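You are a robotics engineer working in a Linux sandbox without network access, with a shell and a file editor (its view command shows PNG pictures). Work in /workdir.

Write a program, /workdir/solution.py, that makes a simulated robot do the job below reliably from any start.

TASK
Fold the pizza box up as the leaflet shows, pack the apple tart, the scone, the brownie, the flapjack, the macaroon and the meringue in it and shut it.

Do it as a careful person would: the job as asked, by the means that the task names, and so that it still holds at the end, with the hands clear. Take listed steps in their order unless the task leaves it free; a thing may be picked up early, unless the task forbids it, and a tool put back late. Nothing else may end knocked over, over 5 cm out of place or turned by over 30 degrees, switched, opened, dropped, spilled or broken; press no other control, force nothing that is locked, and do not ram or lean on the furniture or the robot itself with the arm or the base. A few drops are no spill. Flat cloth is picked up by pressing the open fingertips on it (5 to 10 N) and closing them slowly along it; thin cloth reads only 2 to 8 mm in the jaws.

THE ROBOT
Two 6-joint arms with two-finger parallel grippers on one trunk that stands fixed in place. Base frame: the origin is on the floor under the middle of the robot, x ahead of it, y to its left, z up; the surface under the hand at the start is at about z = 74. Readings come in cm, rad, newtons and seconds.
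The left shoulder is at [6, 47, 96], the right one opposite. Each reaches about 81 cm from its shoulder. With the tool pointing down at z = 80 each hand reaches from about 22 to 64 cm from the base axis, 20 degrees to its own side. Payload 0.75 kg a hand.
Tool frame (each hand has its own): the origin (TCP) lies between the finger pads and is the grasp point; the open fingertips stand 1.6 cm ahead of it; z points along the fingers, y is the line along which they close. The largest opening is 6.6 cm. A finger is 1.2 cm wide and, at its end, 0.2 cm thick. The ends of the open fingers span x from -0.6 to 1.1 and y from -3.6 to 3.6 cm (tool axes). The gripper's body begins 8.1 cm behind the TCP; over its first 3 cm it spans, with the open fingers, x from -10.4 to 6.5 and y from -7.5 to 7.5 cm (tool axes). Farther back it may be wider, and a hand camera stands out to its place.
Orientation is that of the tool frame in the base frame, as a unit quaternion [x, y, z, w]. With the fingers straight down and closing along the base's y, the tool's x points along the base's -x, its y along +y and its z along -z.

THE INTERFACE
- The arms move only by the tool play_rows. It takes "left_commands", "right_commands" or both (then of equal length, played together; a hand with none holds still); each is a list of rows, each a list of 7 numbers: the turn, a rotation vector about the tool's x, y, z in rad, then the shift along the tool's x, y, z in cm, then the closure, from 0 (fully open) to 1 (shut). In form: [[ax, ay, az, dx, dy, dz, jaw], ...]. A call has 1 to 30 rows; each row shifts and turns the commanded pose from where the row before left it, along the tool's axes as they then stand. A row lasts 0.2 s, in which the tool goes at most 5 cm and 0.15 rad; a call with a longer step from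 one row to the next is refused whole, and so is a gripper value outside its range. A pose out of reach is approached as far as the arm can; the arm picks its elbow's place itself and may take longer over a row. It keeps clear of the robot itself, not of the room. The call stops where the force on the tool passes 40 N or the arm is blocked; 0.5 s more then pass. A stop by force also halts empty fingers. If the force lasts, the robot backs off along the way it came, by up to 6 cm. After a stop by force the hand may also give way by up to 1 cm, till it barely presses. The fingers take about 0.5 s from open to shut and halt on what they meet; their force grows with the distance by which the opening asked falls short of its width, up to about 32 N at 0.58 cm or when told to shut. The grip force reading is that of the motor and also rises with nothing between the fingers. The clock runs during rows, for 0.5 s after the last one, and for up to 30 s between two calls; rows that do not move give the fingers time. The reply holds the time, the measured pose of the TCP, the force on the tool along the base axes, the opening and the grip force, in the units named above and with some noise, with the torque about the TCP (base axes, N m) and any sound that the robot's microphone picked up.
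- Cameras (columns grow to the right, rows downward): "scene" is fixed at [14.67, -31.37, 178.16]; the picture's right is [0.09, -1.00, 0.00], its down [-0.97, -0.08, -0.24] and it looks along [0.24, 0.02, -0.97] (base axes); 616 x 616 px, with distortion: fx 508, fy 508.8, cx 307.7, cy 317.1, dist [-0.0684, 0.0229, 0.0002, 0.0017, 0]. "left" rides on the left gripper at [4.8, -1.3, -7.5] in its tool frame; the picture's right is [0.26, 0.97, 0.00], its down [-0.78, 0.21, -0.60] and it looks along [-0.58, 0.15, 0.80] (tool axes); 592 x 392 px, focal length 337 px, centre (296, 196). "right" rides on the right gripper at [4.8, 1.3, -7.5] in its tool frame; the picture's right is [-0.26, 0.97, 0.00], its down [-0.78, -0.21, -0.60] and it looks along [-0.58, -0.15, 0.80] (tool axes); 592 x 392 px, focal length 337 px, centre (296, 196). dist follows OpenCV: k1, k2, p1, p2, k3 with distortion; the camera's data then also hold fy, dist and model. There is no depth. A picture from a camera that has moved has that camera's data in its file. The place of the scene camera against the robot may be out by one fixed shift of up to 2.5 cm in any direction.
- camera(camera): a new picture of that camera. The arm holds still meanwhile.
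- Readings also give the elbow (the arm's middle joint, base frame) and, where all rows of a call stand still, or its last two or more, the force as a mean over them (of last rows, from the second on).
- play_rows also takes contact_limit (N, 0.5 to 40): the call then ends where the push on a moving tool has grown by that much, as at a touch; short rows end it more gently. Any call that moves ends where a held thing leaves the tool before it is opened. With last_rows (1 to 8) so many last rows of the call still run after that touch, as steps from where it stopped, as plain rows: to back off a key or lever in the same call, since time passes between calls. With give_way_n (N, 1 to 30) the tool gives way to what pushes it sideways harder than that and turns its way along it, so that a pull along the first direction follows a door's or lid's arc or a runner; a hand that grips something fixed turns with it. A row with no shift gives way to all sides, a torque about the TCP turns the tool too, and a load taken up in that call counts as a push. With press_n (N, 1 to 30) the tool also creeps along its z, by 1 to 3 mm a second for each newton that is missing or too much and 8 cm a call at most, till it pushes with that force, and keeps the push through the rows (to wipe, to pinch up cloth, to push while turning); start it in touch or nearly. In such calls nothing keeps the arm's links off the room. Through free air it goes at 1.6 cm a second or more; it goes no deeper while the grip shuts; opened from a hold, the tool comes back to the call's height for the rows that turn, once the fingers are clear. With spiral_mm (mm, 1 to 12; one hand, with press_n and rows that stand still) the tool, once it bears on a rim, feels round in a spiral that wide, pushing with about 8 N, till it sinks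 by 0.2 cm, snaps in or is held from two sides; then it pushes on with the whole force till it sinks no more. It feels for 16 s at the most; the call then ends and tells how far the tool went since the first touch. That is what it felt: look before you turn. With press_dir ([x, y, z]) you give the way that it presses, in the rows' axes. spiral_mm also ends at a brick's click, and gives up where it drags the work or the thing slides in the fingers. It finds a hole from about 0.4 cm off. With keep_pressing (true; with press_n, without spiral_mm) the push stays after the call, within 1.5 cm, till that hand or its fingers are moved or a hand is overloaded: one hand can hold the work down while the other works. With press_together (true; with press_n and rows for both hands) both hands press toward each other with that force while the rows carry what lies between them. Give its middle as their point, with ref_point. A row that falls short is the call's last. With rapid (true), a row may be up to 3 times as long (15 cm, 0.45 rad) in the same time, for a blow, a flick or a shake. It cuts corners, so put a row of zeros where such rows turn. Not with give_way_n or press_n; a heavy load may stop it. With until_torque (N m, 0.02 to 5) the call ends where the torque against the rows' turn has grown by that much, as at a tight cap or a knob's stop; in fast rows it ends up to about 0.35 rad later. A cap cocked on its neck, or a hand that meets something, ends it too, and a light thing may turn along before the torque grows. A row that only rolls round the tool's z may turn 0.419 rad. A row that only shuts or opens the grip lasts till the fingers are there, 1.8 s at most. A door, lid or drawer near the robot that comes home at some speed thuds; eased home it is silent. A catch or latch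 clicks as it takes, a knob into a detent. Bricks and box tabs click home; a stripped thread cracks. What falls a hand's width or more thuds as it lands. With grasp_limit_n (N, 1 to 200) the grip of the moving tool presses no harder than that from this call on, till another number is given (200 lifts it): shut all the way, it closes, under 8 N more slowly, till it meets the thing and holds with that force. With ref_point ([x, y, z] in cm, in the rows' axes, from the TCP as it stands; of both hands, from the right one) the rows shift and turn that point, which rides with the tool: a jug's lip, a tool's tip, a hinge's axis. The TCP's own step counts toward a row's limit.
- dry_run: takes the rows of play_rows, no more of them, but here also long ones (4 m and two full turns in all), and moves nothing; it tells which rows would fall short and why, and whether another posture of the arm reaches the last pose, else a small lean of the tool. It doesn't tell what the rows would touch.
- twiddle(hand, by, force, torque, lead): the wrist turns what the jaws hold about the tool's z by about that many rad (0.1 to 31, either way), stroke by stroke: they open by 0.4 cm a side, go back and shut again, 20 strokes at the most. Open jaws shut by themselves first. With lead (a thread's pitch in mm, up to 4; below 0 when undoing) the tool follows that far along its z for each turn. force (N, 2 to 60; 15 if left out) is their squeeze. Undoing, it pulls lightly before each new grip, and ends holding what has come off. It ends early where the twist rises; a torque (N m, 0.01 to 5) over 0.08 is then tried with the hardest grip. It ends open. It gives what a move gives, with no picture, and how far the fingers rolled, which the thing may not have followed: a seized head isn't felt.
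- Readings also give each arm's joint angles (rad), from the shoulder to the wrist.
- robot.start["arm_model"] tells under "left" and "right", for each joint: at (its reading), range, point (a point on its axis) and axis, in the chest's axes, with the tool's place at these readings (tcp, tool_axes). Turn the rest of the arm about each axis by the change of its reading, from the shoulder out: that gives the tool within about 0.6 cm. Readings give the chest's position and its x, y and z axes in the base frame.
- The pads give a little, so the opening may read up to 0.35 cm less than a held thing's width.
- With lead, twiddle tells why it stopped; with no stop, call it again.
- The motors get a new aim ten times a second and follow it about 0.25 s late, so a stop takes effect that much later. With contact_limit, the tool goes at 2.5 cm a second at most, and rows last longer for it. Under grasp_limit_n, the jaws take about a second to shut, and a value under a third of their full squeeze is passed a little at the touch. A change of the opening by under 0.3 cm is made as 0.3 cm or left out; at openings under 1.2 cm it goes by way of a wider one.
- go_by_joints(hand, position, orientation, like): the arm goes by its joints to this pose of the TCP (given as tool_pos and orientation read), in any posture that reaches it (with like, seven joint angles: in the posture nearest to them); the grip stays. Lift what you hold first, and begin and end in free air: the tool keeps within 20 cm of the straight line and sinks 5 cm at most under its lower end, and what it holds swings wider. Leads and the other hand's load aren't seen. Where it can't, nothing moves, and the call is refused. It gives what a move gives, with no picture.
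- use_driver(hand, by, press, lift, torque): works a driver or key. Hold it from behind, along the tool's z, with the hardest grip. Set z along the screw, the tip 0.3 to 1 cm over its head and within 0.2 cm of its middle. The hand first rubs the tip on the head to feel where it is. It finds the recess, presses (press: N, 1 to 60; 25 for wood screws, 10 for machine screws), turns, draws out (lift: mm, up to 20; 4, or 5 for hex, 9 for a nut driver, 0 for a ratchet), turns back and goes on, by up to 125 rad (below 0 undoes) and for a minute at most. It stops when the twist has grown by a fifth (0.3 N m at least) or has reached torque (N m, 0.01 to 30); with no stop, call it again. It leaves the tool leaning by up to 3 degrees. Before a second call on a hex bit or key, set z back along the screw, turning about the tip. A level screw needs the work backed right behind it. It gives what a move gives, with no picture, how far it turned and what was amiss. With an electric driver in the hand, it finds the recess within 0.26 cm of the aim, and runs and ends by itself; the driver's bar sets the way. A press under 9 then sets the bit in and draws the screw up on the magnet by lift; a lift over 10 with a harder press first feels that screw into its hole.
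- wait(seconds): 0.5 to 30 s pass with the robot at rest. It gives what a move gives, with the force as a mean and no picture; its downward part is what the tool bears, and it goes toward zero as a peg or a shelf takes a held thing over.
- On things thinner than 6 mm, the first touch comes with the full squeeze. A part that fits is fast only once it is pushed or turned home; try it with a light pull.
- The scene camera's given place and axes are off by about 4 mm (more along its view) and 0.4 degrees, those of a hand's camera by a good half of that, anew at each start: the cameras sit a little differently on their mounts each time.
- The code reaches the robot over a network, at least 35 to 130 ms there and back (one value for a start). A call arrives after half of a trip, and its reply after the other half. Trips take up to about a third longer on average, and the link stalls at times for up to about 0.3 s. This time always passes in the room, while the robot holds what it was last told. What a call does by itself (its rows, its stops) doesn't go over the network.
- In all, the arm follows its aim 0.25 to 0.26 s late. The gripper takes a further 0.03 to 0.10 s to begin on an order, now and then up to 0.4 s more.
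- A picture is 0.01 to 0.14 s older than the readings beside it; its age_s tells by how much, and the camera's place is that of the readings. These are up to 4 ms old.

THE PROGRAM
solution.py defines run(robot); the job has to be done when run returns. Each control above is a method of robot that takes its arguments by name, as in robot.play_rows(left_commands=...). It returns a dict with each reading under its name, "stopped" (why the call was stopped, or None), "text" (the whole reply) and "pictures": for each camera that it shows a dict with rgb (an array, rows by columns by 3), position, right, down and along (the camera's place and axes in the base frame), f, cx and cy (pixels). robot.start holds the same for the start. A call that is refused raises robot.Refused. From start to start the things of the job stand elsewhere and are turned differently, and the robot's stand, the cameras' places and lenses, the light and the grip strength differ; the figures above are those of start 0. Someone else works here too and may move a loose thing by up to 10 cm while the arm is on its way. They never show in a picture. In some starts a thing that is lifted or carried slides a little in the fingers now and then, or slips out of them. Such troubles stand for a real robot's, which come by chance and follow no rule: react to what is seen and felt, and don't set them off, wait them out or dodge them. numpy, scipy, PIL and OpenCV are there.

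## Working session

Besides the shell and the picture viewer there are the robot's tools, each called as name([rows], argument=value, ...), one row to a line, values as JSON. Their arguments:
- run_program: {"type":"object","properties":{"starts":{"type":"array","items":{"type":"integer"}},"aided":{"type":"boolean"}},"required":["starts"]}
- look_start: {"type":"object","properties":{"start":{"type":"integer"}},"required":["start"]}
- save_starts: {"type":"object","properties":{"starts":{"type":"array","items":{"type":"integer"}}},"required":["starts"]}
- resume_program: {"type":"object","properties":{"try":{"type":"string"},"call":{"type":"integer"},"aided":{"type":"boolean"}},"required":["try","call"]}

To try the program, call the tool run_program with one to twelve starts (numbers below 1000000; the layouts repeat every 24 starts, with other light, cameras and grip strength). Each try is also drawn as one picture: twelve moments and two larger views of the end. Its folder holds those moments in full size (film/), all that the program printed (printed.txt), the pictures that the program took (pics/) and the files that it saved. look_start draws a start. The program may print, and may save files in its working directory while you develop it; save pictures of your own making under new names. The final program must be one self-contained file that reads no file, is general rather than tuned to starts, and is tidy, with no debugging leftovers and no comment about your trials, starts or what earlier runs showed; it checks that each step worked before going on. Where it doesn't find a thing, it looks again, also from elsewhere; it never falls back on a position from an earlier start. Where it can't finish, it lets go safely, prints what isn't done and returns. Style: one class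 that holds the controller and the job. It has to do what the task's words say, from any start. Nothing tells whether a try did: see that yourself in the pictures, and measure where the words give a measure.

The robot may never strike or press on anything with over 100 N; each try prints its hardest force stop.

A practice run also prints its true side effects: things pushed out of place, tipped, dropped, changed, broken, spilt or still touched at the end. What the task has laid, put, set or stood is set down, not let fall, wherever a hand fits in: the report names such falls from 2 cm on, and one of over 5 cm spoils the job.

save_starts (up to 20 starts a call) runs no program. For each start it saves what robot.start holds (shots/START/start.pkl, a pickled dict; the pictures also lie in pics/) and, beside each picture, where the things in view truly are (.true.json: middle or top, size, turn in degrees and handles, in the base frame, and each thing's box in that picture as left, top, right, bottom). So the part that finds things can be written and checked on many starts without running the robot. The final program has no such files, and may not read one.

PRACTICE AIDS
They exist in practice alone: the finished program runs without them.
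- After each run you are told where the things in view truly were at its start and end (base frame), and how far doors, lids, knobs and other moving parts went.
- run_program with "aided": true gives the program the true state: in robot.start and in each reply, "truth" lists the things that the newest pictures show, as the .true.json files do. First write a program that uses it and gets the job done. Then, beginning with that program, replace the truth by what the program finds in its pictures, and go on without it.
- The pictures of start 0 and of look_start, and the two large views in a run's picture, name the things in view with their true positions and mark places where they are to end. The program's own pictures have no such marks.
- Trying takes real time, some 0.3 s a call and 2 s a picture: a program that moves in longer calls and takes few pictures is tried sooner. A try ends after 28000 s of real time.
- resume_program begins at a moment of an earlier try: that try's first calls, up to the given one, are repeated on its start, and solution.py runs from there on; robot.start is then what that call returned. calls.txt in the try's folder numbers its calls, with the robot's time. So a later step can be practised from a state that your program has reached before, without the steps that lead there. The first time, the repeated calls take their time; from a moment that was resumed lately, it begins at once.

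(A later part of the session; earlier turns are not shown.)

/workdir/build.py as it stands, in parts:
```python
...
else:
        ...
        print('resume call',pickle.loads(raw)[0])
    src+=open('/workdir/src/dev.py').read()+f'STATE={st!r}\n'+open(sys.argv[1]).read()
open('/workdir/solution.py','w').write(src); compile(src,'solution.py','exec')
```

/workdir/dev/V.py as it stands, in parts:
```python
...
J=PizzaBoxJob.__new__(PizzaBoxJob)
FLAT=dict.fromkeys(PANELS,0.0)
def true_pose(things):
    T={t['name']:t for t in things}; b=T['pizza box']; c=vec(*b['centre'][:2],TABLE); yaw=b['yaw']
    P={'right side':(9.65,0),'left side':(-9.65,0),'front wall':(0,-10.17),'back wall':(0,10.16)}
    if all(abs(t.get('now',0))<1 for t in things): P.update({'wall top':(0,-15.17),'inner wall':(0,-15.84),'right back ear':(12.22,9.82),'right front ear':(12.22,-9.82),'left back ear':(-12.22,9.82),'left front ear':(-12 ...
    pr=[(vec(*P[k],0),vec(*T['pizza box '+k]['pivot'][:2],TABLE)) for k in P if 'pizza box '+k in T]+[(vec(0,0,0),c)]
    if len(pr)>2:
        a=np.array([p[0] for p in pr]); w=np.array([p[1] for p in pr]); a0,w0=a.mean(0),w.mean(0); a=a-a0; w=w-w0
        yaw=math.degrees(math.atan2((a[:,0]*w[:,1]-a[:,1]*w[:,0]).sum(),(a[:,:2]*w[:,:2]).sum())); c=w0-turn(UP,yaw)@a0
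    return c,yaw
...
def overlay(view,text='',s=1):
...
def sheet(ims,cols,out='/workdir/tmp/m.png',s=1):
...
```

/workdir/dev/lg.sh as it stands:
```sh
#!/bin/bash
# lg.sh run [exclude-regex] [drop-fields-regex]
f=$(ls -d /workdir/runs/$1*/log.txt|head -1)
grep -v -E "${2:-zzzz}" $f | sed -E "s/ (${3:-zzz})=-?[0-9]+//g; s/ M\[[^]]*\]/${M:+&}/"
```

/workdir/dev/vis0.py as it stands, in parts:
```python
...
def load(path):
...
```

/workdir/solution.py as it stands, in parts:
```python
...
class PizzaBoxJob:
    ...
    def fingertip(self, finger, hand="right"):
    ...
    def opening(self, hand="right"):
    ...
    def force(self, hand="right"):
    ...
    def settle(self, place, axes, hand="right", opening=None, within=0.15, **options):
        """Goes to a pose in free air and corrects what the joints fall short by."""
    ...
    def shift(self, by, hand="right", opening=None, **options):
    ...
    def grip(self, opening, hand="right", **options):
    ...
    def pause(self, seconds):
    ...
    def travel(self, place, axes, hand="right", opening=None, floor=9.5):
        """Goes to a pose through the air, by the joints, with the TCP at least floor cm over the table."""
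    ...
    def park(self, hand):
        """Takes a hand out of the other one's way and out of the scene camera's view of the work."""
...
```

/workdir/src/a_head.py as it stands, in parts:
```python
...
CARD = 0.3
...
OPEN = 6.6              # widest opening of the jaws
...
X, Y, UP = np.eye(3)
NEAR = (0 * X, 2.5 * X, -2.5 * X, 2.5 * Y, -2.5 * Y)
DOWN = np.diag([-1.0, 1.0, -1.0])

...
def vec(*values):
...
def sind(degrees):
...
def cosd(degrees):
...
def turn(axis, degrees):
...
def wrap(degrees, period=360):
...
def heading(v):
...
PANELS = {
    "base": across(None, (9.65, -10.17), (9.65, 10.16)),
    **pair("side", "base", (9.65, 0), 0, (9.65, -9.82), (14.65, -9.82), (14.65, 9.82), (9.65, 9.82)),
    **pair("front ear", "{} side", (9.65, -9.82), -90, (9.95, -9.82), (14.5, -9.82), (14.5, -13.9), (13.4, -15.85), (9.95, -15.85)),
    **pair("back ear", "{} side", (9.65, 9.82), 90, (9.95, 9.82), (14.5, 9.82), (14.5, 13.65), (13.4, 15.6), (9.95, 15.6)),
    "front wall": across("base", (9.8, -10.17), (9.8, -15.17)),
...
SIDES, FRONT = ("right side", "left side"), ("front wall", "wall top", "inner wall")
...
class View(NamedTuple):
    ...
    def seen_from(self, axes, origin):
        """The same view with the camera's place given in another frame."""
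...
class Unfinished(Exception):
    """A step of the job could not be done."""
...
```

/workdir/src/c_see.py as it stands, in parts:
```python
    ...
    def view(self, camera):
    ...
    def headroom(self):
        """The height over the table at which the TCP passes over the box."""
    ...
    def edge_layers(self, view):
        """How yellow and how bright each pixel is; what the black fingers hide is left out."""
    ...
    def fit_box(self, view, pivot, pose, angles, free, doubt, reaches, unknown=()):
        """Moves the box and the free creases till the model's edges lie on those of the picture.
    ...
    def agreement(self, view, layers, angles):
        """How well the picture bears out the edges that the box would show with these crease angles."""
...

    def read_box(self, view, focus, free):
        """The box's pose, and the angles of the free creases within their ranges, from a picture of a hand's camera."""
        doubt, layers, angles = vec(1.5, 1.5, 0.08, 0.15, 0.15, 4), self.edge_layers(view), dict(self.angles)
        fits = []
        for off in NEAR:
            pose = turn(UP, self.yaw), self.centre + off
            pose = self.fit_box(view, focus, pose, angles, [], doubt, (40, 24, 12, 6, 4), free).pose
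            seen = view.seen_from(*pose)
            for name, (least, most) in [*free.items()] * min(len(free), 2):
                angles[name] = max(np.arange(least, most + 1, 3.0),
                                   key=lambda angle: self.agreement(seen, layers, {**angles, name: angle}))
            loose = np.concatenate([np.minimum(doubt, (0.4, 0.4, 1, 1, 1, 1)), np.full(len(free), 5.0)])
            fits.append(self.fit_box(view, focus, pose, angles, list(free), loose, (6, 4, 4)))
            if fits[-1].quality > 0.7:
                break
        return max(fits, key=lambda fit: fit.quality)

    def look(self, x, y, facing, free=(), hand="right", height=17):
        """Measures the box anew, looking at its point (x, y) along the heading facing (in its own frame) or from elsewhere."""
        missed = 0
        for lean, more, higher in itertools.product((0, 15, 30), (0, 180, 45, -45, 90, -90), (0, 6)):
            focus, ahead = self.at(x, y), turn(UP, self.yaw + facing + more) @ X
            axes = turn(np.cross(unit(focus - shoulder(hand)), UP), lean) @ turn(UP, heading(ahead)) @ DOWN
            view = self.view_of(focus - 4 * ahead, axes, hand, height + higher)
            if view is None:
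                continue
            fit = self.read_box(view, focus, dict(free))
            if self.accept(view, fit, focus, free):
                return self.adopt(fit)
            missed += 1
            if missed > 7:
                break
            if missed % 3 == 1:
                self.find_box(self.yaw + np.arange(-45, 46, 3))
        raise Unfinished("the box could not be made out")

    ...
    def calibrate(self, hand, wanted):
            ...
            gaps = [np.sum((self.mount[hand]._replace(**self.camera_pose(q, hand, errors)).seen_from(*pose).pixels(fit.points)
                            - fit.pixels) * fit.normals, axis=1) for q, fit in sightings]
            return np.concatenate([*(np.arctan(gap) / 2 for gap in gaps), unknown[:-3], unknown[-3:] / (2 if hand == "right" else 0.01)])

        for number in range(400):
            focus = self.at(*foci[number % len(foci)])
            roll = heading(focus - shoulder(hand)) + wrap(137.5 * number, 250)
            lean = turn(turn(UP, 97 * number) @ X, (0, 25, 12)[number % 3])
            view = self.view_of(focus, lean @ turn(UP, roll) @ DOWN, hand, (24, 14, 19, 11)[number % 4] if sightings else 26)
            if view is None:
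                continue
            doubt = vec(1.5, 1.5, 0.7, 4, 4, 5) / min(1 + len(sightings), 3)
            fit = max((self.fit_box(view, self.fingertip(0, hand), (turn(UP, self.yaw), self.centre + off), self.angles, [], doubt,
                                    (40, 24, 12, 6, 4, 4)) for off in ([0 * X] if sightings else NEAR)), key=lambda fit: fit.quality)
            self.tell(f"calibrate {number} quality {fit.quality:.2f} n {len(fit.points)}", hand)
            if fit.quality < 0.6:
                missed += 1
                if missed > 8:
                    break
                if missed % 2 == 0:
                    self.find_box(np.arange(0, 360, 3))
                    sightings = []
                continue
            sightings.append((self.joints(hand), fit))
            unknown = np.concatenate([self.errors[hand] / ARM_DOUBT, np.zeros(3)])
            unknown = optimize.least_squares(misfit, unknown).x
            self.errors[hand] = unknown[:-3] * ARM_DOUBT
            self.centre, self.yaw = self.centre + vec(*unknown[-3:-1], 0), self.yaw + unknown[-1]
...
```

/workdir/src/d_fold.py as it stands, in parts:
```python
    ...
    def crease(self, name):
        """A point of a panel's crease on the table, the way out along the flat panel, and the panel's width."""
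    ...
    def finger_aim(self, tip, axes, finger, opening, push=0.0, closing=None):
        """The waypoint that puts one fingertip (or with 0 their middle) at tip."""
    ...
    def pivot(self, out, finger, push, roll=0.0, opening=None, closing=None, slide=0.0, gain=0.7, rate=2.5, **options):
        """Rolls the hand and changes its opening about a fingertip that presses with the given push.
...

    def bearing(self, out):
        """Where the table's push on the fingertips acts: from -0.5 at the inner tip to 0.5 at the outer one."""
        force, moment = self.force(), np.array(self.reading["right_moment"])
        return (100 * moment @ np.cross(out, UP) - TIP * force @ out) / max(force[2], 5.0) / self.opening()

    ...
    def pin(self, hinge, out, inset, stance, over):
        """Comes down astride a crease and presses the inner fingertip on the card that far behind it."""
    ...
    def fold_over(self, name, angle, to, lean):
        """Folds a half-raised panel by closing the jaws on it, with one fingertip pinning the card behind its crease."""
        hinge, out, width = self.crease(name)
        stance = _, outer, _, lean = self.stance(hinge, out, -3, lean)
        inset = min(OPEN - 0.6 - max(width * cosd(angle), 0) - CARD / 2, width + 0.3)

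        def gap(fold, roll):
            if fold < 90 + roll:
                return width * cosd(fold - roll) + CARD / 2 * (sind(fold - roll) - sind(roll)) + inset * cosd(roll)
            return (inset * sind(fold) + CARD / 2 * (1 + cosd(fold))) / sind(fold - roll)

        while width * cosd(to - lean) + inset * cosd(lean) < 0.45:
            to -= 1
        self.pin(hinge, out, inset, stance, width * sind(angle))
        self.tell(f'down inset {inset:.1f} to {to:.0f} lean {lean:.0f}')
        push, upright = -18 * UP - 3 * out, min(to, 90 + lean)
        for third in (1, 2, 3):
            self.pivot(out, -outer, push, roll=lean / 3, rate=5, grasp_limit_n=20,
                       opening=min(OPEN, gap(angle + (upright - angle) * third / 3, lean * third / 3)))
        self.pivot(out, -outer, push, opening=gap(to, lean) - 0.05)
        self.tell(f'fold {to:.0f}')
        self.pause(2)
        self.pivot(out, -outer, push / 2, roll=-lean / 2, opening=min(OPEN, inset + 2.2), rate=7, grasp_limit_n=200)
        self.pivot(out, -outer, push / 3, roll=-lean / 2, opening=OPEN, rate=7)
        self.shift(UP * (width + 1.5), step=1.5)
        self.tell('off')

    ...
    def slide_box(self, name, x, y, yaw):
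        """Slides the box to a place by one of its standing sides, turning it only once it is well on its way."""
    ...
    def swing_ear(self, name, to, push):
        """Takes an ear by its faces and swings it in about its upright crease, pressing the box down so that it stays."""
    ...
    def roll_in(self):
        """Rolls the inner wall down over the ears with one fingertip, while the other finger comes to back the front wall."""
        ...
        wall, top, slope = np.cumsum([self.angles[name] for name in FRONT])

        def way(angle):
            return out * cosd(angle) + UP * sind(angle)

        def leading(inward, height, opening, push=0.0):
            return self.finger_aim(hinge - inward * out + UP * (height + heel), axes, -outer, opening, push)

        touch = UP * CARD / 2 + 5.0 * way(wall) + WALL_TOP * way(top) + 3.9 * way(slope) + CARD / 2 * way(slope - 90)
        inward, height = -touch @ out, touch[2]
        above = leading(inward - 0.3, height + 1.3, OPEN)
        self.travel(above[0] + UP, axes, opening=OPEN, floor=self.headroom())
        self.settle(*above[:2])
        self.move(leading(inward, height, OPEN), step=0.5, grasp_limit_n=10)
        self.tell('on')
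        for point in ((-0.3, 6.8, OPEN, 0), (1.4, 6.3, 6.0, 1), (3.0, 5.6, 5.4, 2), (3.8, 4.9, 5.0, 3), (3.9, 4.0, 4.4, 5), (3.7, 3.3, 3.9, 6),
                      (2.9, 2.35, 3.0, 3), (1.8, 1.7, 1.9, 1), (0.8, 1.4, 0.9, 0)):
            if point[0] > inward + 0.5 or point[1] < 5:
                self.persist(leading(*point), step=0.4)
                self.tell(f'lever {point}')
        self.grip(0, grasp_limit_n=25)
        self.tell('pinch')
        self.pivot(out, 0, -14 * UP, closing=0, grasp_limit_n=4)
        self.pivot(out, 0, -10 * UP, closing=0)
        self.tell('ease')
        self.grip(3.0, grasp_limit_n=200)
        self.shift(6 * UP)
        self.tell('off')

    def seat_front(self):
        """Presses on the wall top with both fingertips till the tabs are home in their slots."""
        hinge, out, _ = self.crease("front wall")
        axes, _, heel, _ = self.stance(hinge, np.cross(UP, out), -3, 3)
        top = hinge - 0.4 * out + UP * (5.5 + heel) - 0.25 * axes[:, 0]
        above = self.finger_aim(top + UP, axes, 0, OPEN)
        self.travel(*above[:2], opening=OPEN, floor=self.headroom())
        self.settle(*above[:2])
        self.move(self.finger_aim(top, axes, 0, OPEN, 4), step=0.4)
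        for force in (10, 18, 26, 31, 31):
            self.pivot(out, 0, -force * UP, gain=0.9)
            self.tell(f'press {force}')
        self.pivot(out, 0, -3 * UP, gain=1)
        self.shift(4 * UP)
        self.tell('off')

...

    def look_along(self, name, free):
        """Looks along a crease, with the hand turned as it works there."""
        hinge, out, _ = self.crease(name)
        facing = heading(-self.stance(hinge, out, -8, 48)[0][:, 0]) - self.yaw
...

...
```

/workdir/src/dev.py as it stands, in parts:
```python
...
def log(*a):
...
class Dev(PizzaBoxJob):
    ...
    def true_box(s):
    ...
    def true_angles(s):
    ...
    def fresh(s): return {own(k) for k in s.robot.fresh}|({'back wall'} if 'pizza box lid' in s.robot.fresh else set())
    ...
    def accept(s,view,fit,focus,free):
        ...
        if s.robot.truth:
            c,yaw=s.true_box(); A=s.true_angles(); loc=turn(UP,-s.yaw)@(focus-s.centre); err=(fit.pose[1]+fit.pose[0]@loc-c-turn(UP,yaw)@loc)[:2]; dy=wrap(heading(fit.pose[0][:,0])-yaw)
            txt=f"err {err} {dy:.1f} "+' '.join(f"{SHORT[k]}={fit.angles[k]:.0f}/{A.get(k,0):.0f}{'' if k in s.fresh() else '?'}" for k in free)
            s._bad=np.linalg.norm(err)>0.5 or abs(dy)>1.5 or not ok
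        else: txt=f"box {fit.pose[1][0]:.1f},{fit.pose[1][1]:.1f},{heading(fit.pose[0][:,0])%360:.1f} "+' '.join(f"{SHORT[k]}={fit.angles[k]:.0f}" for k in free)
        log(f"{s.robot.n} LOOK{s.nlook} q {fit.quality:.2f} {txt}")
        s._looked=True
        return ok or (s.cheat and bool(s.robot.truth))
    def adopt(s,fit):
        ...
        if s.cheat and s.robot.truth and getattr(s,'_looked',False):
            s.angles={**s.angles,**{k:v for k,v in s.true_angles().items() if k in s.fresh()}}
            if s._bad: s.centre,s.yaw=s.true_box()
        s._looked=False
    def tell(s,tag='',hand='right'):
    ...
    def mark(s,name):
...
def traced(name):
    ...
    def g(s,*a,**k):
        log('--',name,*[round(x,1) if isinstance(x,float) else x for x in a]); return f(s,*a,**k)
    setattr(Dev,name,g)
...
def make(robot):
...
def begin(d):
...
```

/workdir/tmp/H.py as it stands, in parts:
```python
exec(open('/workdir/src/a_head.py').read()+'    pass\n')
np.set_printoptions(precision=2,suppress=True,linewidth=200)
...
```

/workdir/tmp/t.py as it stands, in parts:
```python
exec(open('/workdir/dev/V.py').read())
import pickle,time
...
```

```bash
cd /workdir; for s in 21 5 14 12; do echo "=== $s"; awk '/^-- /{a=$0} /STOP/{c[a]++} END{for(k in c) print c[k], k}' runs/079_start$s/log.txt | grep -v roll_in; done; dev/lg.sh 079_start21 "calibrate" "Rs|Ls|Rfe|Lfe"| awk '$1>=435 && $1<=456 || /\[44/' | cut -c1-150; dev/lg.sh 079_start12 "zzz" | head -32 | cut -c1-110
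```

```text
=== 21
2 -- prise front wall 19.7
1 -- fold_over left side 64.3 139 40
=== 5
5 -- crease_wall_top
1 -- prise left side 26.5
=== 14
1 -- prise front wall -0.0
1 -- prise right side 24.1
1 -- fold_over left side 77.3 139 40
=== 12
1 -- prise right side 0.1
1 -- prise left side 26.4
435 touch: op 6.58/0 F[1 1 7] [0.1 0.8 0.5][0.1 -5.7 -0.3] box 38.4,-51.3,183.1 Fw=20 Wt=50 Iw=39
436 slid: op 6.60/0 F[1 7 5] [0. 0.9 0.5][0.2 -5.7 -0.3] box 38.4,-51.3,183.1 Fw=20 Wt=50 Iw=39
437 level -5.3 b 0.57: op 6.60/0 F[2 11 18] [0. 1. 0.3][0.1 -5.6 -0.3] box 38.4,-51.3,183.1 Fw=20 Wt=50 Iw=39
438 level -4.9 b 0.49: op 6.60/0 F[0 10 23] [0. 1. 0.3][0.1 -5.6 -0.3] box 38.4,-51.3,183.1 Fw=20 Wt=50 Iw=39
439 level -4.0 b 0.53: op 6.60/0 F[1 11 23] [0.1 1. 0.2][0.2 -5.6 -0.3] box 38.4,-51.3,183.1 Fw=20 Wt=50 Iw=39
440 level -3.3 b 0.54: op 6.60/0 F[0 11 25] [0.1 1. 0.1][0.2 -5.6 -0.3] box 38.4,-51.3,183.1 Fw=20 Wt=50 Iw=39
441 level -2.7 b 0.50: op 6.60/0 F[0 11 25] [0.1 1. 0. ][0.1 -5.6 -0.3] box 38.4,-51.3,183.1 Fw=20 Wt=50 Iw=39
442 level -2.4 b -0.59: op 6.44/0 F[1 12 36] [0.1 1. -0. ][0.1 -5.4 -0.3] box 38.4,-51.3,183.1 Fw=20 Wt=50 Iw=39
  [443] STOP row 2: the force on the tool passed its limit at 43 N (the readings ar
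444 pinch b -0.59: op 5.15/2 F[4 7 16] [0.1 0.6 -0. ][0.1 -4.6 -0.3] box 38.5,-51.5,183.3 Fw=24 Wt=52 Iw=39
445 rolled 3: op 4.88/7 F[1 7 26] [0.1 0.6 -0. ][0.1 -4.3 0.2] box 38.5,-51.5,183.3 Fw=32 Wt=55 Iw=39
  [446] STOP row 5: the force on the tool passed its limit at 41 N (the readings ar
446 rolled 8: op 4.35/5 F[-2 9 29] [0.1 -0.2 0. ][0.1 -4.5 0.6] box 38.4,-52.0,183.6 Fw=34 Wt=54 Iw=39
447 rolled 14: op 3.91/6 F[-1 0 3] [-0. -0.4 0.3][0. -4.2 1.2] box 38.7,-52.0,183.0 Fw=42 Wt=56 Iw=39
448 rolled 20: op 3.84/4 F[1 4 13] [-0. -0.4 0.4][0.1 -4.1 1.6] box 38.7,-52.0,183.0 Fw=48 Wt=56 Iw=39
449 rolled 26: op 3.89/6 F[2 6 15] [-0. -0.3 0.4][-0. -3.8 2. ] box 38.7,-52.0,183.1 Fw=53 Wt=56 Iw=39
450 rolled 32: op 3.89/6 F[-1 5 19] [-0.1 -0.2 0.4][-0. -3.5 2.4] box 38.7,-52.0,183.1 Fw=60 Wt=56 Iw=39
451 rolled 38: op 3.91/7 F[-1 6 17] [-0.1 -0.1 0.4][-0. -3.2 2.7] box 38.7,-52.1,183.1 Fw=65 Wt=56 Iw=39
452 rolled 44: op 3.68/11 F[-1 5 18] [-0. -0. 0.6][-0. -2.7 3.1] box 38.7,-52.1,183.1 Fw=73 Wt=57 Iw=36
453 rolled 48: op 3.91/9 F[-2 5 16] [-0. 0.1 0.4][-0. -2.6 3.3] box 38.7,-52.1,183.1 Fw=76 Wt=57 Iw=35
456 off: op 6.55/0 F[0 0 -3] [0.6 0.3 5.8][0.5 -6.3 6.4] box 38.7,-52.2,183.1 Fw=37 Wt=50 Iw=35
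-- find_box [  0   3   6   9  12  15  18  21  24  27  30  33  36  39  42  45  48  51  54  57  60  63  66  69  
 162 165 168 171 174 177 180 183 186 189 192 195 198 201 204 207 210 213 216 219 222 225 228 231 234 237 240 2
 324 327 330 333 336 339 342 345 348 351 354 357]
6 calibrate 3 quality 0.94 n 221: op 6.59/0 F[-4 -3 -2] [3. -16.5 26.1][-0.6 -22.1 26.1] box 39.7,-32.8,149.9 
10 calibrate 4 quality 0.66 n 99: op 6.59/0 F[4 0 0] [-8.1 5.4 23.6][-2.8 9.1 24.8] box 39.7,-32.8,149.8 
13 calibrate 5 quality 0.87 n 84: op 6.59/0 F[0 0 1] [-3.2 9. 14.6][-6.9 3.7 13.3] box 39.7,-32.8,149.9 
17 calibrate 8 quality 0.66 n 91: op 6.59/0 F[1 0 1] [-15.3 -11.4 24.4][-13.6 -5.1 24.6] box 39.7,-32.8,149.9 
21 calibrate 10 quality 0.84 n 194: op 6.59/0 F[4 4 0] [5.4 -18.3 17.4][-0.2 -20.5 20.1] box 39.7,-32.8,149.9 
24 calibrate 11 quality 0.49 n 44: op 6.59/0 F[3 2 -1] [6.6 -5.3 10.9][13.1 -5.8 11.4] box 39.7,-32.8,149.9 
27 calibrate 12 quality 0.93 n 168: op 6.59/0 F[1 0 -2] [-3.7 4.3 24. ][-10. 2.3 24. ] box 39.7,-32.8,149.9 
30 calibrate 14 quality 0.91 n 144: op 6.59/0 F[2 1 0] [10.9 10.4 18.2][7.2 5.1 19.6] box 39.7,-32.8,149.8 
33 calibrate 15 quality 0.57 n 55: op 6.59/0 F[-3 -1 0] [-3.5 -12.2 11.2][1.8 -8.3 11.2] box 39.7,-32.8,149.9 
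-- find_box [  0   3   6   9  12  15  18  21  24  27  30  33  36  39  42  45  48  51  54  57  60  63  66  69  
 162 165 168 171 174 177 180 183 186 189 192 195 198 201 204 207 210 213 216 219 222 225 228 231 234 237 240 2
 324 327 330 333 336 339 342 345 348 351 354 357]
40 calibrate 16 quality 0.90 n 179: op 6.59/0 F[0 -1 0] [13.1 5.4 26.9][13.4 -0.8 24.7] box 39.7,-32.8,149.9 
43 calibrate 17 quality 0.61 n 72: op 6.59/0 F[-3 -1 0] [-9.8 -12.1 14.7][-5.8 -6.8 14.5] box 39.7,-32.8,149.9
46 calibrate 18 quality 0.67 n 91: op 6.59/0 F[3 3 0] [13.2 -5.6 18.8][18.1 -10.1 18.9] box 39.7,-32.8,149.9 
49 calibrate 19 quality 0.59 n 86: op 6.59/0 F[-4 1 0] [-18.7 17.5 10.8][-14.7 22.6 11.9] box 39.7,-32.8,149.7
53 calibrate 21 quality 0.90 n 107: op 6.59/0 F[3 1 -1] [4.3 7.5 14.1][-2. 5.5 14.1] box 39.7,-32.8,149.9 
57 calibrate 22 quality 0.74 n 105: op 6.59/0 F[3 0 0] [-0.1 6.6 19. ][6.5 6.6 19.2] box 39.7,-32.8,149.9 
60 calibrate 23 quality 0.88 n 114: op 6.59/0 F[-1 0 1] [11. 12.9 11.4][7. 7.8 10.2] box 39.7,-32.8,149.8 
63 calibrate 24 quality 0.79 n 95: op 6.59/0 F[-3 -1 -1] [-10.5 -3.2 24.6][-4.1 -1.5 24.5] box 39.7,-32.8,149.
66 calibrate 26 quality 0.72 n 162: op 6.59/0 F[3 -2 0] [-12.8 25.2 18.6][-6.4 26.7 19.1] box 39.7,-32.8,149.7
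gauge [-0.46  0.61  0.  ] 0.97
errors [-0.  -0.1 -0.   0.7  0.2  0.1 -0.  -0.  -0.   0.6  0.4 -0.7  0.  -1.1 -0.8 -1.1 -0. ]
== mark cal at call 67, t=151.9
70 LOOK1 q 0.86 err [ 0.01 -0.03] -0.1 
-- prise left side 0.0
77 touch: op 6.59/0 F[1 0 4] [-5.7 0.1 -0. ][0.9 0. 0.8] box 39.3,-32.2,150.8 
78 slid: op 6.59/0 F[10 0 6] [-5.5 0.2 0. ][1.1 0.1 0.8] box 39.3,-32.2,150.8 
79 level -4.6 b 0.41: op 6.59/0 F[13 -4 17] [-5.5 0.2 -0. ][1.1 0.2 0.5] box 39.3,-32.2,150.8 
```

```bash
cd /workdir; sed -i 's/^def true_pose(things)/def box_truth(things)/' dev/V.py; cat >> dev/V.py <<'E'
import pickle,time
def looks(run):
    out=[]
    for f in sorted(glob.glob(f'/workdir/runs/{run}*/looks.pkl')):
        with open(f,'rb') as h:
            k=0
            while True:
                try: r=pickle.load(h)
                except EOFError: break
                k+=1; r['id']=f.split('/')[-2]+f'#{k}'; out.append(r)
    return out
def view_in(r): return View(np.log(cv2.imdecode(r['img'],1).astype(np.float32)+6),*r['cam'])
E
cat > tmp/fr.py <<'E'
exec(open('/workdir/dev/V.py').read())
L=[r for r in looks('079') if 'front wall' in r.get('free',{})]
print(len(L))
seen=set(); ims=[]
for r in L:
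    A={**r['before'][2],**{k:v for k,v in r['angles'].items()}}
    key=(r['id'].split('#')[0],)+tuple(round(A[n]/4) for n in FRONT)
    if key in seen: continue
    seen.add(key)
    v=view_in(r); lay=J.edge_layers(v); s=v.seen_from(*r['fit'][0]); t=time.time()
    a1=J.agreement(s,lay,A); dt=time.time()-t
    print(r['id'],'true',[round(A[n]) for n in FRONT],'est',[round(r['fit'][1][n]) for n in FRONT],'q %.2f'%r['fit'][2],'agree true %.1f est %.1f'%(a1,J.agreement(s,lay,r['fit'][1])),'%.3f'%dt)
    if len(ims)<6 and A['front wall']<5 and A['inner wall']>30:
        J.fit_box(v,r['focus'],r['fit'][0],A,[],vec(.4,.4,.08,.15,.15,1),(4,4)); ims.append(overlay(v,r['id']+str([round(A[n]) for n in FRONT])))
sheet(ims,2)
E
python3 tmp/fr.py
```

```text
72
079_start12#19 true [0, 0, 20] est [-2, 22, 1] q 0.89 agree true 84.4 est 84.2 0.007
079_start12#20 true [0, 1, 33] est [5, 7, 25] q 0.72 agree true 79.5 est 75.7 0.006
079_start12#21 true [0, 1, 47] est [1, 14, 35] q 0.77 agree true 79.9 est 81.8 0.006
079_start12#22 true [0, 25, 47] est [18, 6, 48] q 0.54 agree true 80.0 est 69.9 0.006
079_start12#23 true [0, 50, 38] est [14, 28, 46] q 0.77 agree true 88.7 est 83.2 0.006
079_start12#24 true [20, 50, 47] est [23, 50, 42] q 0.73 agree true 112.5 est 116.0 0.006
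079_start12#25 true [41, 50, 38] est [42, 43, 42] q 0.89 agree true 105.8 est 104.6 0.006
079_start12#26 true [41, 50, 48] est [42, 35, 62] q 0.79 agree true 95.6 est 97.5 0.006
079_start12#33 true [42, 50, 47] est [77, 3, 106] q 0.75 agree true 3.6 est 93.4 0.006
079_start12#34 true [35, 50, 48] est [74, 71, 47] q 0.53 agree true -19.9 est 58.1 0.006
079_start12#35 true [42, 50, 48] est [55, 76, 53] q 0.77 agree true 9.3 est 80.5 0.006
079_start14#20 true [0, 0, 22] est [3, 5, 2] q 0.74 agree true 78.8 est 75.1 0.005
079_start14#21 true [0, 1, 42] est [-2, 20, 24] q 0.87 agree true 80.2 est 80.0 0.005
079_start14#22 true [0, 25, 42] est [23, 5, 44] q 0.48 agree true 81.9 est 55.4 0.005
079_start14#23 true [0, 56, 34] est [3, 4, 85] q 0.79 agree true 59.1 est 60.1 0.005
079_start14#24 true [22, 56, 40] est [24, 57, 35] q 0.80 agree true 86.9 est 77.8 0.005
079_start14#25 true [47, 50, 35] est [42, 54, 34] q 0.80 agree true 80.7 est 97.0 0.005
079_start14#26 true [47, 56, 43] est [46, 58, 39] q 0.83 agree true 75.4 est 82.9 0.005
079_start14#27 true [49, 57, 40] est [46, 56, 41] q 0.87 agree true 72.9 est 85.2 0.005
079_start14#29 true [50, 53, 43] est [47, 54, 42] q 0.87 agree true 73.8 est 86.8 0.005
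079_start21#18 true [0, 0, 20] est [-2, 25, 1] q 0.78 agree true 125.6 est 127.8 0.006
079_start21#19 true [0, 0, 35] est [13, 5, 20] q 0.58 agree true 104.3 est 87.4 0.006
079_start21#21 true [0, 44, 37] est [33, 4, 37] q 0.61 agree true 121.2 est 90.6 0.006
079_start21#22 true [20, 50, 39] est [23, 46, 37] q 0.77 agree true 144.4 est 158.3 0.006
079_start21#23 true [37, 50, 35] est [40, 46, 34] q 0.81 agree true 120.2 est 115.1 0.006
079_start21#24 true [38, 50, 40] est [41, 39, 47] q 0.78 agree true 113.0 est 133.3 0.006
079_start21#33 true [39, 50, 40] est [41, 33, 113] q 0.82 agree true 100.0 est 105.6 0.006
079_start21#34 true [43, 50, 39] est [94, 29, 92] q 0.67 agree true -16.5 est 70.0 0.006
079_start21#35 true [49, 50, 40] est [50, 46, 38] q 0.79 agree true 104.8 est 103.3 0.006
079_start5#18 true [0, 0, 3] est [0, 3, 0] q 0.86 agree true 112.8 est 112.4 0.006
079_start5#19 true [0, 0, 23] est [-1, 18, 4] q 0.82 agree true 96.8 est 96.7 0.006
079_start5#20 true [0, 1, 54] est [26, 0, 24] q 0.50 agree true 100.2 est 69.6 0.006
079_start5#21 true [1, 1, 75] est [31, 3, 54] q 0.45 agree true 46.3 est 27.6 0.005
079_start5#22 true [0, 1, 79] est [-1, 4, 76] q 0.84 agree true 49.1 est 49.4 0.005
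079_start5#25 true [0, 1, 82] est [-1, 2, 81] q 0.85 agree true 48.5 est 48.8 0.005
```

View /workdir/tmp/m.png

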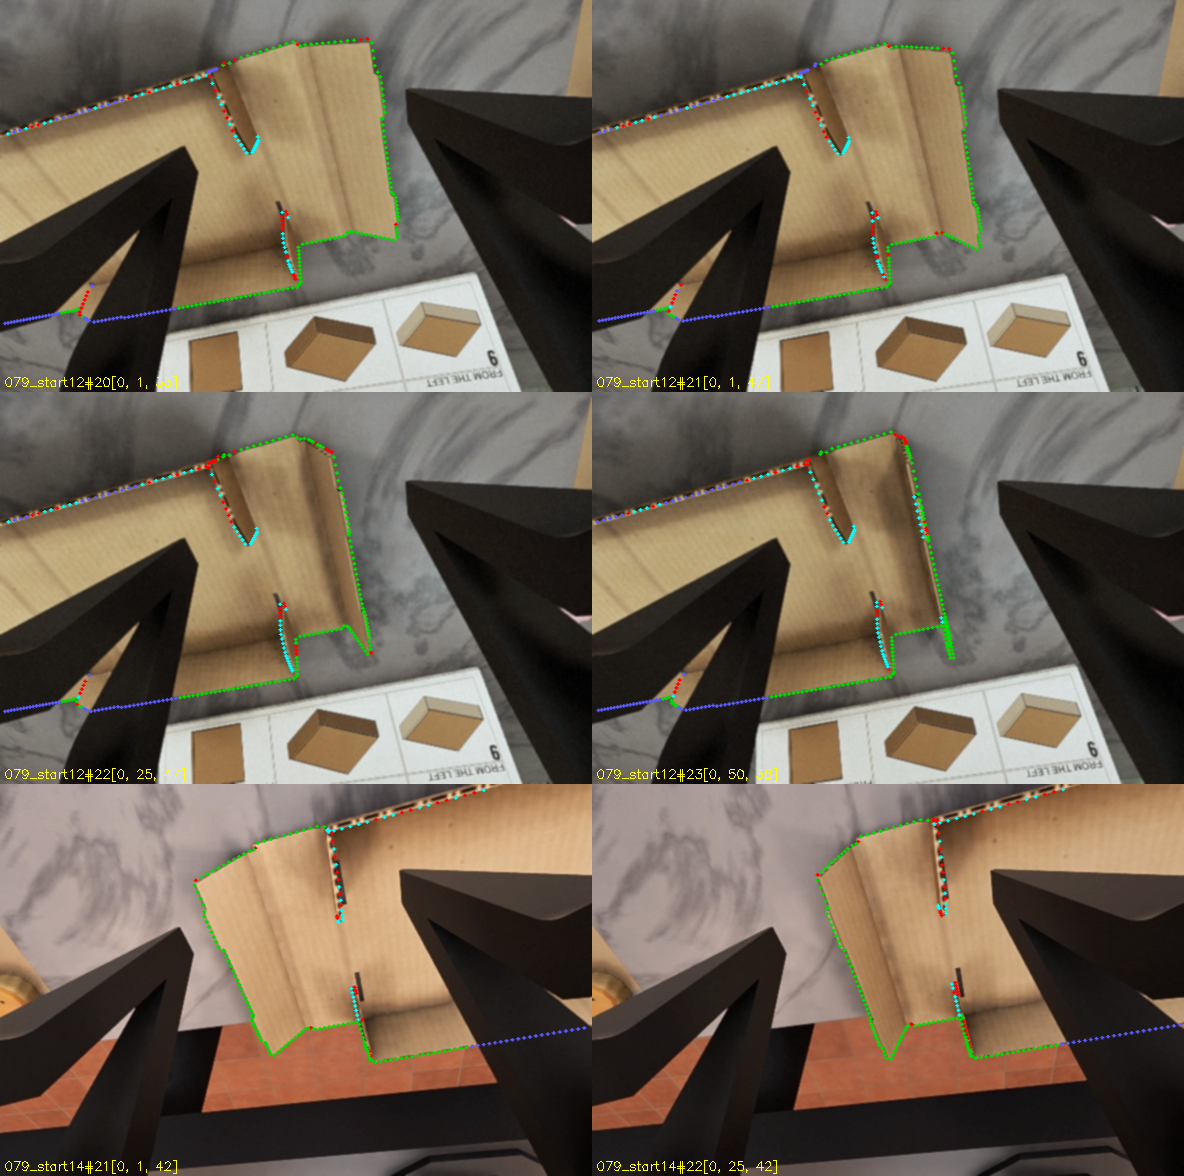

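```bash
cd /workdir; grep -h -i "click" runs/0*/log.txt | sed -E 's/\[[0-9]+\]//' | sort | uniq -c | sort -rn | head; grep -l -i click runs/0*/log.txt | tr '\n' ' '; f=$(grep -l -i click runs/0*/log.txt | tail -1); grep -B22 -A8 -i click $f | cut -c1-190 | head -60; grep -h STOP runs/079*/log.txt | sed -E 's/\[[0-9]+\]//; s/row [0-9]+//; s/at [0-9]+ N//' | sort | uniq -c
```

```text
      1    !! heard: click, click
runs/062_start9/log.txt 423 ease: op 0.90/6 F[2 -1 7] M[-0. 0.1 0. ] [0.2 0.8 1.4][0.2 -0.1 1.4] box 41.7,-57.1,184.8 Rs=88 Wt=73 Iw=107 Fw=90 Ls=88
424 ease: op 0.90/6 F[1 0 7] M[-0. 0. 0.] [0.2 0.8 1.4][0.2 -0.1 1.3] box 41.7,-57.1,184.8 Rs=88 Wt=74 Iw=106 Fw=90 Ls=88
425 open: op 3.00/0 F[3 0 -1] M[0. 0.2 -0. ] [0.8 1.9 1. ][0.7 -1.1 1. ] box 41.7,-57.0,184.6 Rs=88 Wt=74 Iw=105 Fw=90 Ls=88
426 up: op 3.00/0 F[0 0 -2] M[-0. -0. 0.] [0.7 1.9 7.4][0.6 -1.1 7.4] box 41.7,-57.0,184.6 Rs=88 Wt=74 Iw=105 Fw=90 Ls=88
432 above: op 6.61/0 F[0 -1 -2] M[0. -0. 0.] [-3.3 0.4 6.4][3.4 0.4 6.5] box 41.7,-57.0,184.6 Rs=88 Wt=74 Iw=105 Fw=90 Ls=88
433 touch: op 6.58/0 F[-1 -1 6] M[-0. -0. -0.] [-3.2 0.2 5.5][3.4 0.2 5.5] box 41.7,-57.0,184.6 Rs=89 Wt=77 Iw=102 Fw=90 Ls=89
  [434] !! heard: click, click
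434 press 10: op 6.58/0 F[0 0 12] M[-0.1 -0.3 0. ] [-3.2 0.2 5.4][3.4 0.2 5.4] box 41.7,-57.0,184.6 Rs=89 Wt=81 Iw=98 Fw=90 Ls=89
435 press 18: op 6.58/0 F[0 -1 16] M[-0.1 -0.6 0.1] [-3.2 0.2 5.4][3.4 0.2 5.4] box 41.7,-57.0,184.8 Rs=89 Wt=81 Iw=98 Fw=90 Ls=89
436 press 26: op 6.61/0 F[2 0 21] M[-0. -0.6 -0. ] [-3.2 0.2 5.4][3.4 0.2 5.4] box 41.7,-57.0,184.8 Rs=89 Wt=84 Iw=95 Fw=90 Ls=89
437 press 33: op 6.61/0 F[5 0 22] M[0. -0.7 0. ] [-3.2 0.3 5.4][3.4 0.3 5.3] box 41.7,-57.0,184.6 Rs=89 Wt=86 Iw=93 Fw=90 Ls=89
438 press 33: op 6.61/0 F[1 0 29] M[-0.1 -0.8 0. ] [-3.2 0.3 5.3][3.4 0.3 5.3] box 41.7,-57.0,184.6 Rs=89 Wt=90 Iw=89 Fw=90 Ls=89
439 off: op 6.61/0 F[0 0 -3] M[-0. -0.1 0. ] [-2.5 0.3 7.3][4.1 0.2 7.7] box 41.0,-57.1,185.4 Rs=89 Wt=91 Iw=89 Fw=89 Ls=89
440 seated: op 6.61/0 F[0 0 -3] M[0. -0.1 0. ] [-2.5 0.3 7.3][4.1 0.2 7.7] box 41.0,-57.1,185.4 Rs=89 Wt=91 Iw=89 Fw=89 Ls=89
      5    STOP : the force on the tool passed its limit  (the readings a
    147    STOP : the force on the tool passed its limit  (the readings ar
      5    STOP : the held thing left the tool; the commanded pose is now the mea
```

```bash
cd /workdir; python3 - <<'E'
import re
p='src/d_fold.py'; s=open(p).read()
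def sub(a,b):
    global s
    assert s.count(a)==1,(s.count(a),a)
    s=s.replace(a,b)
def method(name,new):
    global s
    m=re.search(r'    def %s\(.*?(?=\n    def |\n    # -----|\Z)'%name,s,re.S); assert m,name
    s=s[:m.start()]+new.strip('\n')+'\n'+s[m.end():]
method('prise','''
    def held_angle(self, hinge, out, width, outer):
        """The angle at which the outer finger holds a panel: by its edge or, once it leans past the finger, by its face."""
        tip, across = self.fingertip(outer) - hinge - UP * CARD / 2, outer * self.pose()[1][:, 1]
        if tip @ across < 0:
            return math.degrees(math.atan2(tip[2], tip @ out)) - 1.5
        return math.degrees(math.atan2(across[2], across @ out) + math.acos(min((tip @ across + 0.33) / width, 1)))

    def prise(self, name, angle, to=100, width=None):
        """Raises a flat or low panel: one fingertip pins the card behind the crease, the other lifts the panel's edge."""
        hinge, out, own_width = self.crease(name)
        axes, outer, heel, most = self.stance(hinge, out, -8, 48)
        width = width or own_width
        reach = width * cosd(angle)
        wide, axes = min(OPEN, reach + 1.9), turn(np.cross(out, UP), -7) @ axes

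        def grasp(rolled):
            stage = 2 * angle + 1.25 * rolled
            return (-np.interp(stage, (16, 40, 70), (28, 21, 16)) * (UP + 0.42 * out),
                    float(np.interp(stage, (14, 24, 36, 56), (19, 15, 10, 6))))

        above = self.finger_aim(hinge + out * (reach + 0.7) + UP * (heel + 0.8), axes, outer, wide)
        self.travel(above[0] + UP * (1 + width * sind(angle)), axes, opening=wide, floor=self.headroom())
        self.settle(*above[:2])
        self.shift(-0.7 * UP, step=0.5)
        for _ in range(4):
            if self.force()[2] > 2.5:
                break
            self.pivot(out, outer, -5 * UP, gain=1)
        self.pivot(out, outer, -3 * UP - 2.5 * out, slide=-1.0, gain=1)
        self.tell('slid')
        (push, pinch), rolled = grasp(0), -2
        self.pivot(out, outer, 0.85 * push, gain=0.85, roll=1.5)
        for _ in range(14):
            self.tell(f'level {math.degrees(math.asin(outer*self.pose()[1][2,1])):.1f} b {self.bearing(out):.2f}')
            if self.bearing(out) < 0.25 or self.overloaded():
                break
            self.pivot(out, outer, 0.85 * push, roll=0.7 + angle / 50)
        for closing, limit in ((reach - 0.3, 7), (reach - 0.3, pinch)):
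            if not self.overloaded():
                self.pivot(out, -outer, push, closing=min(closing, self.opening() - 0.8), grasp_limit_n=limit)
        self.tell(f'pinch b {self.bearing(out):.2f}')
        while rolled < most - 1 and not self.overloaded() and (self.reading["right_gripper_force"] > 2.5 or angle > 15):
            missing = to - self.held_angle(hinge, out, width, outer)
            if missing < 2.5:
                break
            roll = min(np.interp(rolled + angle, (0, 8, 25), (1.5, 3, 6)), most - rolled, max(missing / 1.5, 2))
            rolled += roll
            push, pinch = grasp(rolled)
            self.pivot(out, -outer, push, roll=roll, closing=self.opening() - 0.8, grasp_limit_n=pinch)
            self.tell(f'rolled {rolled:.0f} held {self.held_angle(hinge, out, width, outer):.0f}')
        self.pivot(out, -outer, -8 * UP, closing=min(OPEN, self.opening() + 0.8))
        self.pivot(out, -outer, -8 * UP, roll=min(0, 6 - rolled), opening=OPEN, rate=7, grasp_limit_n=200)
        self.shift(0.4 * out + UP * (2.5 + width * sind(angle + 20)), step=1.5)
        self.tell('off')
''')
sub('''        self.pivot(out, -outer, push, opening=gap(to, lean) - 0.05)
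        self.tell(f'fold {to:.0f}')
        self.pause(2)
''','''        self.pivot(out, -outer, push, opening=gap(to, lean))
        for _ in range(2):
            inset, held = (hinge - self.fingertip(-outer)) @ out, self.held_angle(hinge, out, width, outer)
            self.tell(f'fold {to:.0f} held {held:.0f}')
            if gap(held, lean) - gap(farthest(to), lean) > 0.12 and not self.overloaded():
                self.pivot(out, -outer, push, opening=self.opening() + gap(farthest(to), lean) - gap(held, lean))
        self.pause(1.5)
''')
sub('''        while width * cosd(to - lean) + inset * cosd(lean) < 0.45:
            to -= 1
''','''        def farthest(fold):
            return min(fold, lean + math.degrees(math.acos(max((0.3 - inset * cosd(lean)) / width, -1))))

        to = farthest(to)
''')
sub('''    def bearing(self, out):''','''    def overloaded(self):
        return "force" in (self.reading["stopped"] or "")

    def bearing(self, out):''')
method('crease_wall_top','''
    def crease_wall_top(self, pinch):
        """Creases the narrow wall top: with the front wall pinned, the outer fingertip drags the standing inner wall up.

        Tells whether the crease gave way."""
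        hinge, out, _ = self.crease("wall top")
        stance = _, outer, _, _ = self.stance(hinge, out, -8, 16)
        slope = self.angles["wall top"] + self.angles["inner wall"]
        inset = min(OPEN - 1.0 - PANELS["inner wall"].width * cosd(slope), 1.8)
        self.pin(hinge, out, inset, stance, 0.7 + PANELS["inner wall"].width * sind(slope))
        self.tell(f'down inset {inset:.1f}')
        self.pivot(out, -outer, -20 * UP - 4 * out, roll=-1, opening=inset + 2.4, grasp_limit_n=12)
        self.pivot(out, -outer, -20 * UP - 4 * out, roll=-3, opening=inset + 1.0)
        push, first, given = -29 * (UP + 0.27 * out), None, 0.0
        for attempt in range(3):
            self.pivot(out, -outer, push, gain=0.9)
            self.pivot(out, -outer, push, closing=self.opening() - 0.8, grasp_limit_n=15)
            first = first or (self.opening(), self.fingertip(outer) @ out)
            given, rolled = min(first[0] - self.opening(), first[1] - self.fingertip(outer) @ out), 0
            self.tell(f'pinched, given {given:.2f}')
            if given > 0.4 or attempt == 2 or self.overloaded():
                break
            while rolled < 13 and first[0] - self.opening() < 0.55 and not self.overloaded():
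                rolled += 2.2
                self.pivot(out, -outer, push, roll=2.2, closing=self.opening() - 0.8,
                           grasp_limit_n=pinch + 2 * attempt if first[0] - self.opening() < 0.2 else 14)
                self.tell(f'lift {rolled:.0f}')
            if self.overloaded() or (hinge - self.fingertip(-outer)) @ out < inset - 0.7:
                break
            self.pivot(out, -outer, -22 * UP - 2 * out, roll=-rolled / 2, opening=inset + 1.5, grasp_limit_n=20)
            self.pivot(out, -outer, -22 * UP - 2 * out, roll=-rolled / 2, opening=inset + 1.5)
            self.pivot(out, -outer, push, opening=inset + 1.0)
        self.pivot(out, -outer, -8 * UP, roll=4, opening=4.5, grasp_limit_n=200)
        self.shift(7 * UP, step=1.5)
        self.tell('off')
        return given > 0.22
''')
sub('WALL_TOP * way(top) + 3.9 * way(slope)','WALL_TOP * way(top) + 4.1 * way(slope)')
sub('''                self.tell(f'lever {point}')
        self.grip(0, grasp_limit_n=25)
        self.tell('pinch')
        self.pivot(out, 0, -14 * UP, closing=0, grasp_limit_n=4)
        self.pivot(out, 0, -10 * UP, closing=0)
        self.tell('ease')
        self.grip(3.0, grasp_limit_n=200)
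''','''                self.tell(f'lever {point}')
                if self.overloaded() or self.force()[2] > 25:
                    break
        else:
            self.grip(0, grasp_limit_n=25)
            self.tell('pinch')
            self.pivot(out, 0, -14 * UP, closing=0, grasp_limit_n=4)
            self.pivot(out, 0, -10 * UP, closing=0)
            self.tell('ease')
        self.grip(max(3.0, self.opening()), grasp_limit_n=200)
''')
sub('''        for force in (10, 18, 26, 31, 31):
            self.pivot(out, 0, -force * UP, gain=0.9)
            self.tell(f'press {force}')
''','''        for force in (10, 18, 26, 31, 31):
            if not self.overloaded():
                self.pivot(out, 0, -force * UP, gain=0.9)
                self.tell(f'press {force}')
''')
i=s.index('    def look_along')
s=s[:i]+'''    def look_along(self, name, free, guesses=({},)):
        """Looks along a crease, with the hand turned as it works there."""
        hinge, out, _ = self.crease(name)
        facing = heading(-self.stance(hinge, out, -8, 48)[0][:, 0]) - self.yaw
        self.look(*(turn(UP, -self.yaw) @ (hinge + 3 * out - self.centre))[:2], facing, free, guesses)

    def stand_up(self, name, least, fold, lean=45):
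        """Creases a panel so far that it stays at an angle of least or more by itself."""
        self.look_along(name, {})
        for _ in range(9):
            angle = self.angles[name]
            if angle >= least:
                return
            if angle < 33:
                self.prise(name, max(angle, 0), to=min(fold, 105))
            else:
                self.fold_over(name, angle, fold, lean)
                fold += 4
            self.look_along(name, {name: (0, 120)})
        raise Unfinished(f"the {name} does not stay up")

    def move_box(self, side, x, y, yaw, within=2.0):
        for _ in range(4):
            if np.linalg.norm(self.centre[:2] - (x, y)) < within and abs(wrap(self.yaw - yaw)) < 2 + within:
                return
            self.slide_box(side, x, y, yaw)
            self.look_along(side, {side: (60, 105)})
        raise Unfinished("the box could not be slid into reach")

    def fold_sides(self):
        first, second = SIDES if self.centre[0] > 43 else SIDES[::-1]
        self.stand_up(first, 75, 148)
        self.move_box(first, *WORK_PLACE)
        self.stand_up(second, 75, 148)

    def fold_ears(self, end, least, fold):
        for side in ("right", "left"):
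            name = f"{side} {end} ear"
            x, y = PANELS[name].crease
            for attempt in range(5):
                self.look(x, y, 180, {name: (0, 120), f"{side} side": (66, 100)})
                if self.angles[name] > least - 3 * attempt:
                    break
                self.swing_ear(name, fold + 3 * attempt, 8 + 3 * attempt)
            else:
                raise Unfinished(f"the {name} does not stay folded")

    def crease_front(self):
        """Creases the inner wall, the wall top and the front wall in turn."""
        self.look_along("front wall", {})
        for attempt in range(7):
            if self.angles["inner wall"] > 31:
                break
            self.prise("inner wall", max(self.angles["inner wall"], 0), to=72 + attempt)
            self.look_along("front wall", {"inner wall": (0, 114)})
        else:
            raise Unfinished("the inner wall could not be raised")
        for pinch in (18, 20, 22):
            creased = self.crease_wall_top(pinch)
            self.angles["wall top"] = 45.0 if creased else 15.0
            self.look_along("front wall", {"inner wall": (0, 114)})
            if creased:
                break
        for _ in range(6):
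            if self.angles["front wall"] > 36:
                return
            self.prise("front wall", max(self.angles["front wall"], 0), to=95, width=5.5)
            self.look_along("front wall", {"front wall": (0, 78), "inner wall": (12, 90)})
        raise Unfinished("the front wall could not be raised")

    def lock_front(self):
        """Rolls the front wall and the inner wall over the ears and seats the tabs."""
        clicks, rolled = self.clicks, dict.fromkeys(FRONT, 90.0)
        for _ in range(5):
            if self.angles["front wall"] < 80:
                self.move_box("right side", *WORK_PLACE, within=10)
                self.roll_in()
            else:
                self.seat_front()
            self.look_along("front wall", {"front wall": (21, 96), "inner wall": (12, 120)}, (rolled, {"wall top": 50.0}))
            if self.angles["front wall"] > 80 and self.clicks > clicks + 1:
                self.angles.update(rolled, **{name: 90.0 for name in (*SIDES, "right front ear", "left front ear")})
                return
        raise Unfinished("the front wall is not locked")
'''
open(p,'w').write(s)

p='src/c_see.py'; s=open(p).read()
method('read_box','''
    def best_angles(self, view, layers, angles, free):
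        """The agreement and the crease angles that fit the picture best, tried crease by crease."""
        for name, (least, most) in [*free.items()] * min(len(free), 2):
            tries = [{**angles, name: angle} for angle in np.arange(least, most + 1, 3.0)]
            angles = max(tries, key=lambda one: self.agreement(view, layers, one))
        return self.agreement(view, layers, angles), angles

    def read_box(self, view, focus, free, guesses):
        """The box's pose, and the angles of the free creases within their ranges, from a picture of a hand's camera."""
        doubt, layers, fits = vec(1.5, 1.5, 0.08, 0.15, 0.15, 4), self.edge_layers(view), []
        for off in NEAR:
            pose = turn(UP, self.yaw), self.centre + off
            pose = self.fit_box(view, focus, pose, self.angles, [], doubt, (40, 24, 12, 6, 4), free).pose
            _, angles = max((self.best_angles(view.seen_from(*pose), layers, {**self.angles, **guess}, free) for guess in guesses),
                            key=lambda found: found[0])
            loose = np.concatenate([np.minimum(doubt, (0.4, 0.4, 1, 1, 1, 1)), np.full(len(free), 5.0)])
            fits.append(self.fit_box(view, focus, pose, angles, list(free), loose, (6, 4, 4)))
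            if fits[-1].quality > 0.7:
                break
        return max(fits, key=lambda fit: fit.quality)
''')
sub('def look(self, x, y, facing, free=(), hand="right", height=17):','def look(self, x, y, facing, free=(), guesses=({},), hand="right", height=17):')
sub('fit = self.read_box(view, focus, dict(free))','fit = self.read_box(view, focus, dict(free), guesses)')
sub('''            if fit.quality < 0.6:
                missed += 1
                if missed > 8:
                    break
                if missed % 2 == 0:''','''            if fit.quality < 0.55:
                missed += 1
                if missed > 10:
                    break
                if missed % 3 == 0:''')
sub('(24, 14, 19, 11)[number % 4]','(24, 15, 20, 13)[number % 4]')
open(p,'w').write(s)
p='src/a_head.py'; s=open(p).read()
sub('DOWN = np.diag','WORK_PLACE = 42, -44, 180       # where the box is folded (x, y, yaw): all its creases are in the right arm\'s reach\nDOWN = np.diag')
open(p,'w').write(s)
p='src/dev.py'; s=open(p).read()
sub("log('--',name,*[round(x,1) if isinstance(x,float) else x for x in a]); return f(s,*a,**k)","log('--',name,*[round(x,1) if isinstance(x,float) else x for x in a if not isinstance(x,np.ndarray)],f\"t={s.reading['time']:.0f}\"); return f(s,*a,**k)")
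sub("""            s.angles={**s.angles,**{k:v for k,v in s.true_angles().items() if k in s.fresh()}}
""","""            A=s.true_angles()
            for k in s._free:
                if k not in s.fresh(): continue
                v=A[k]+(A['wall top']-s.angles['wall top'] if k=='inner wall' else 0)
                if abs(s.angles[k]-v)>7: log('   CHEAT',k,round(s.angles[k]),'->',round(v)); s.angles[k]=v
""")
sub("            if s._bad: s.centre,s.yaw=s.true_box()","            if s._bad: log('   CHEAT pose'); s.centre,s.yaw=s.true_box()")
sub("        s._looked=True\n","        s._looked=True; s._free=list(free)\n")
open(p,'w').write(s)
E
cat > tmp/e.py <<'E'
def run(robot):
    d=make(robot)
    try:
        begin(d); d.mark('cal')
        d.fold_sides(); d.mark('sides')
        d.fold_ears('front',62,131); d.mark('ears')
        d.crease_front(); d.mark('creased')
        d.lock_front(); d.mark('front')
        d.move_box('right side',42,-42,180)
        d.fold_ears('back',85,156); d.mark('backears')
        for n in ('right wing','left wing'): d.stand_up(n,90,160)
        d.stand_up('flap',62,124,35); d.mark('flap')
    except Unfinished as e: log('UNFINISHED',e); print(e)
    d.park('right'); d.robot.camera(camera='scene'); log('time',d.reading['time'])
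E
sed -i 's/for _ in range(5):\n            if self.angles\["front wall"\] < 80/XX/' src/d_fold.py; python3 build.py tmp/e.py; python3 -m pyflakes solution.py 2>/dev/null | head
```

```text
(no output)
```

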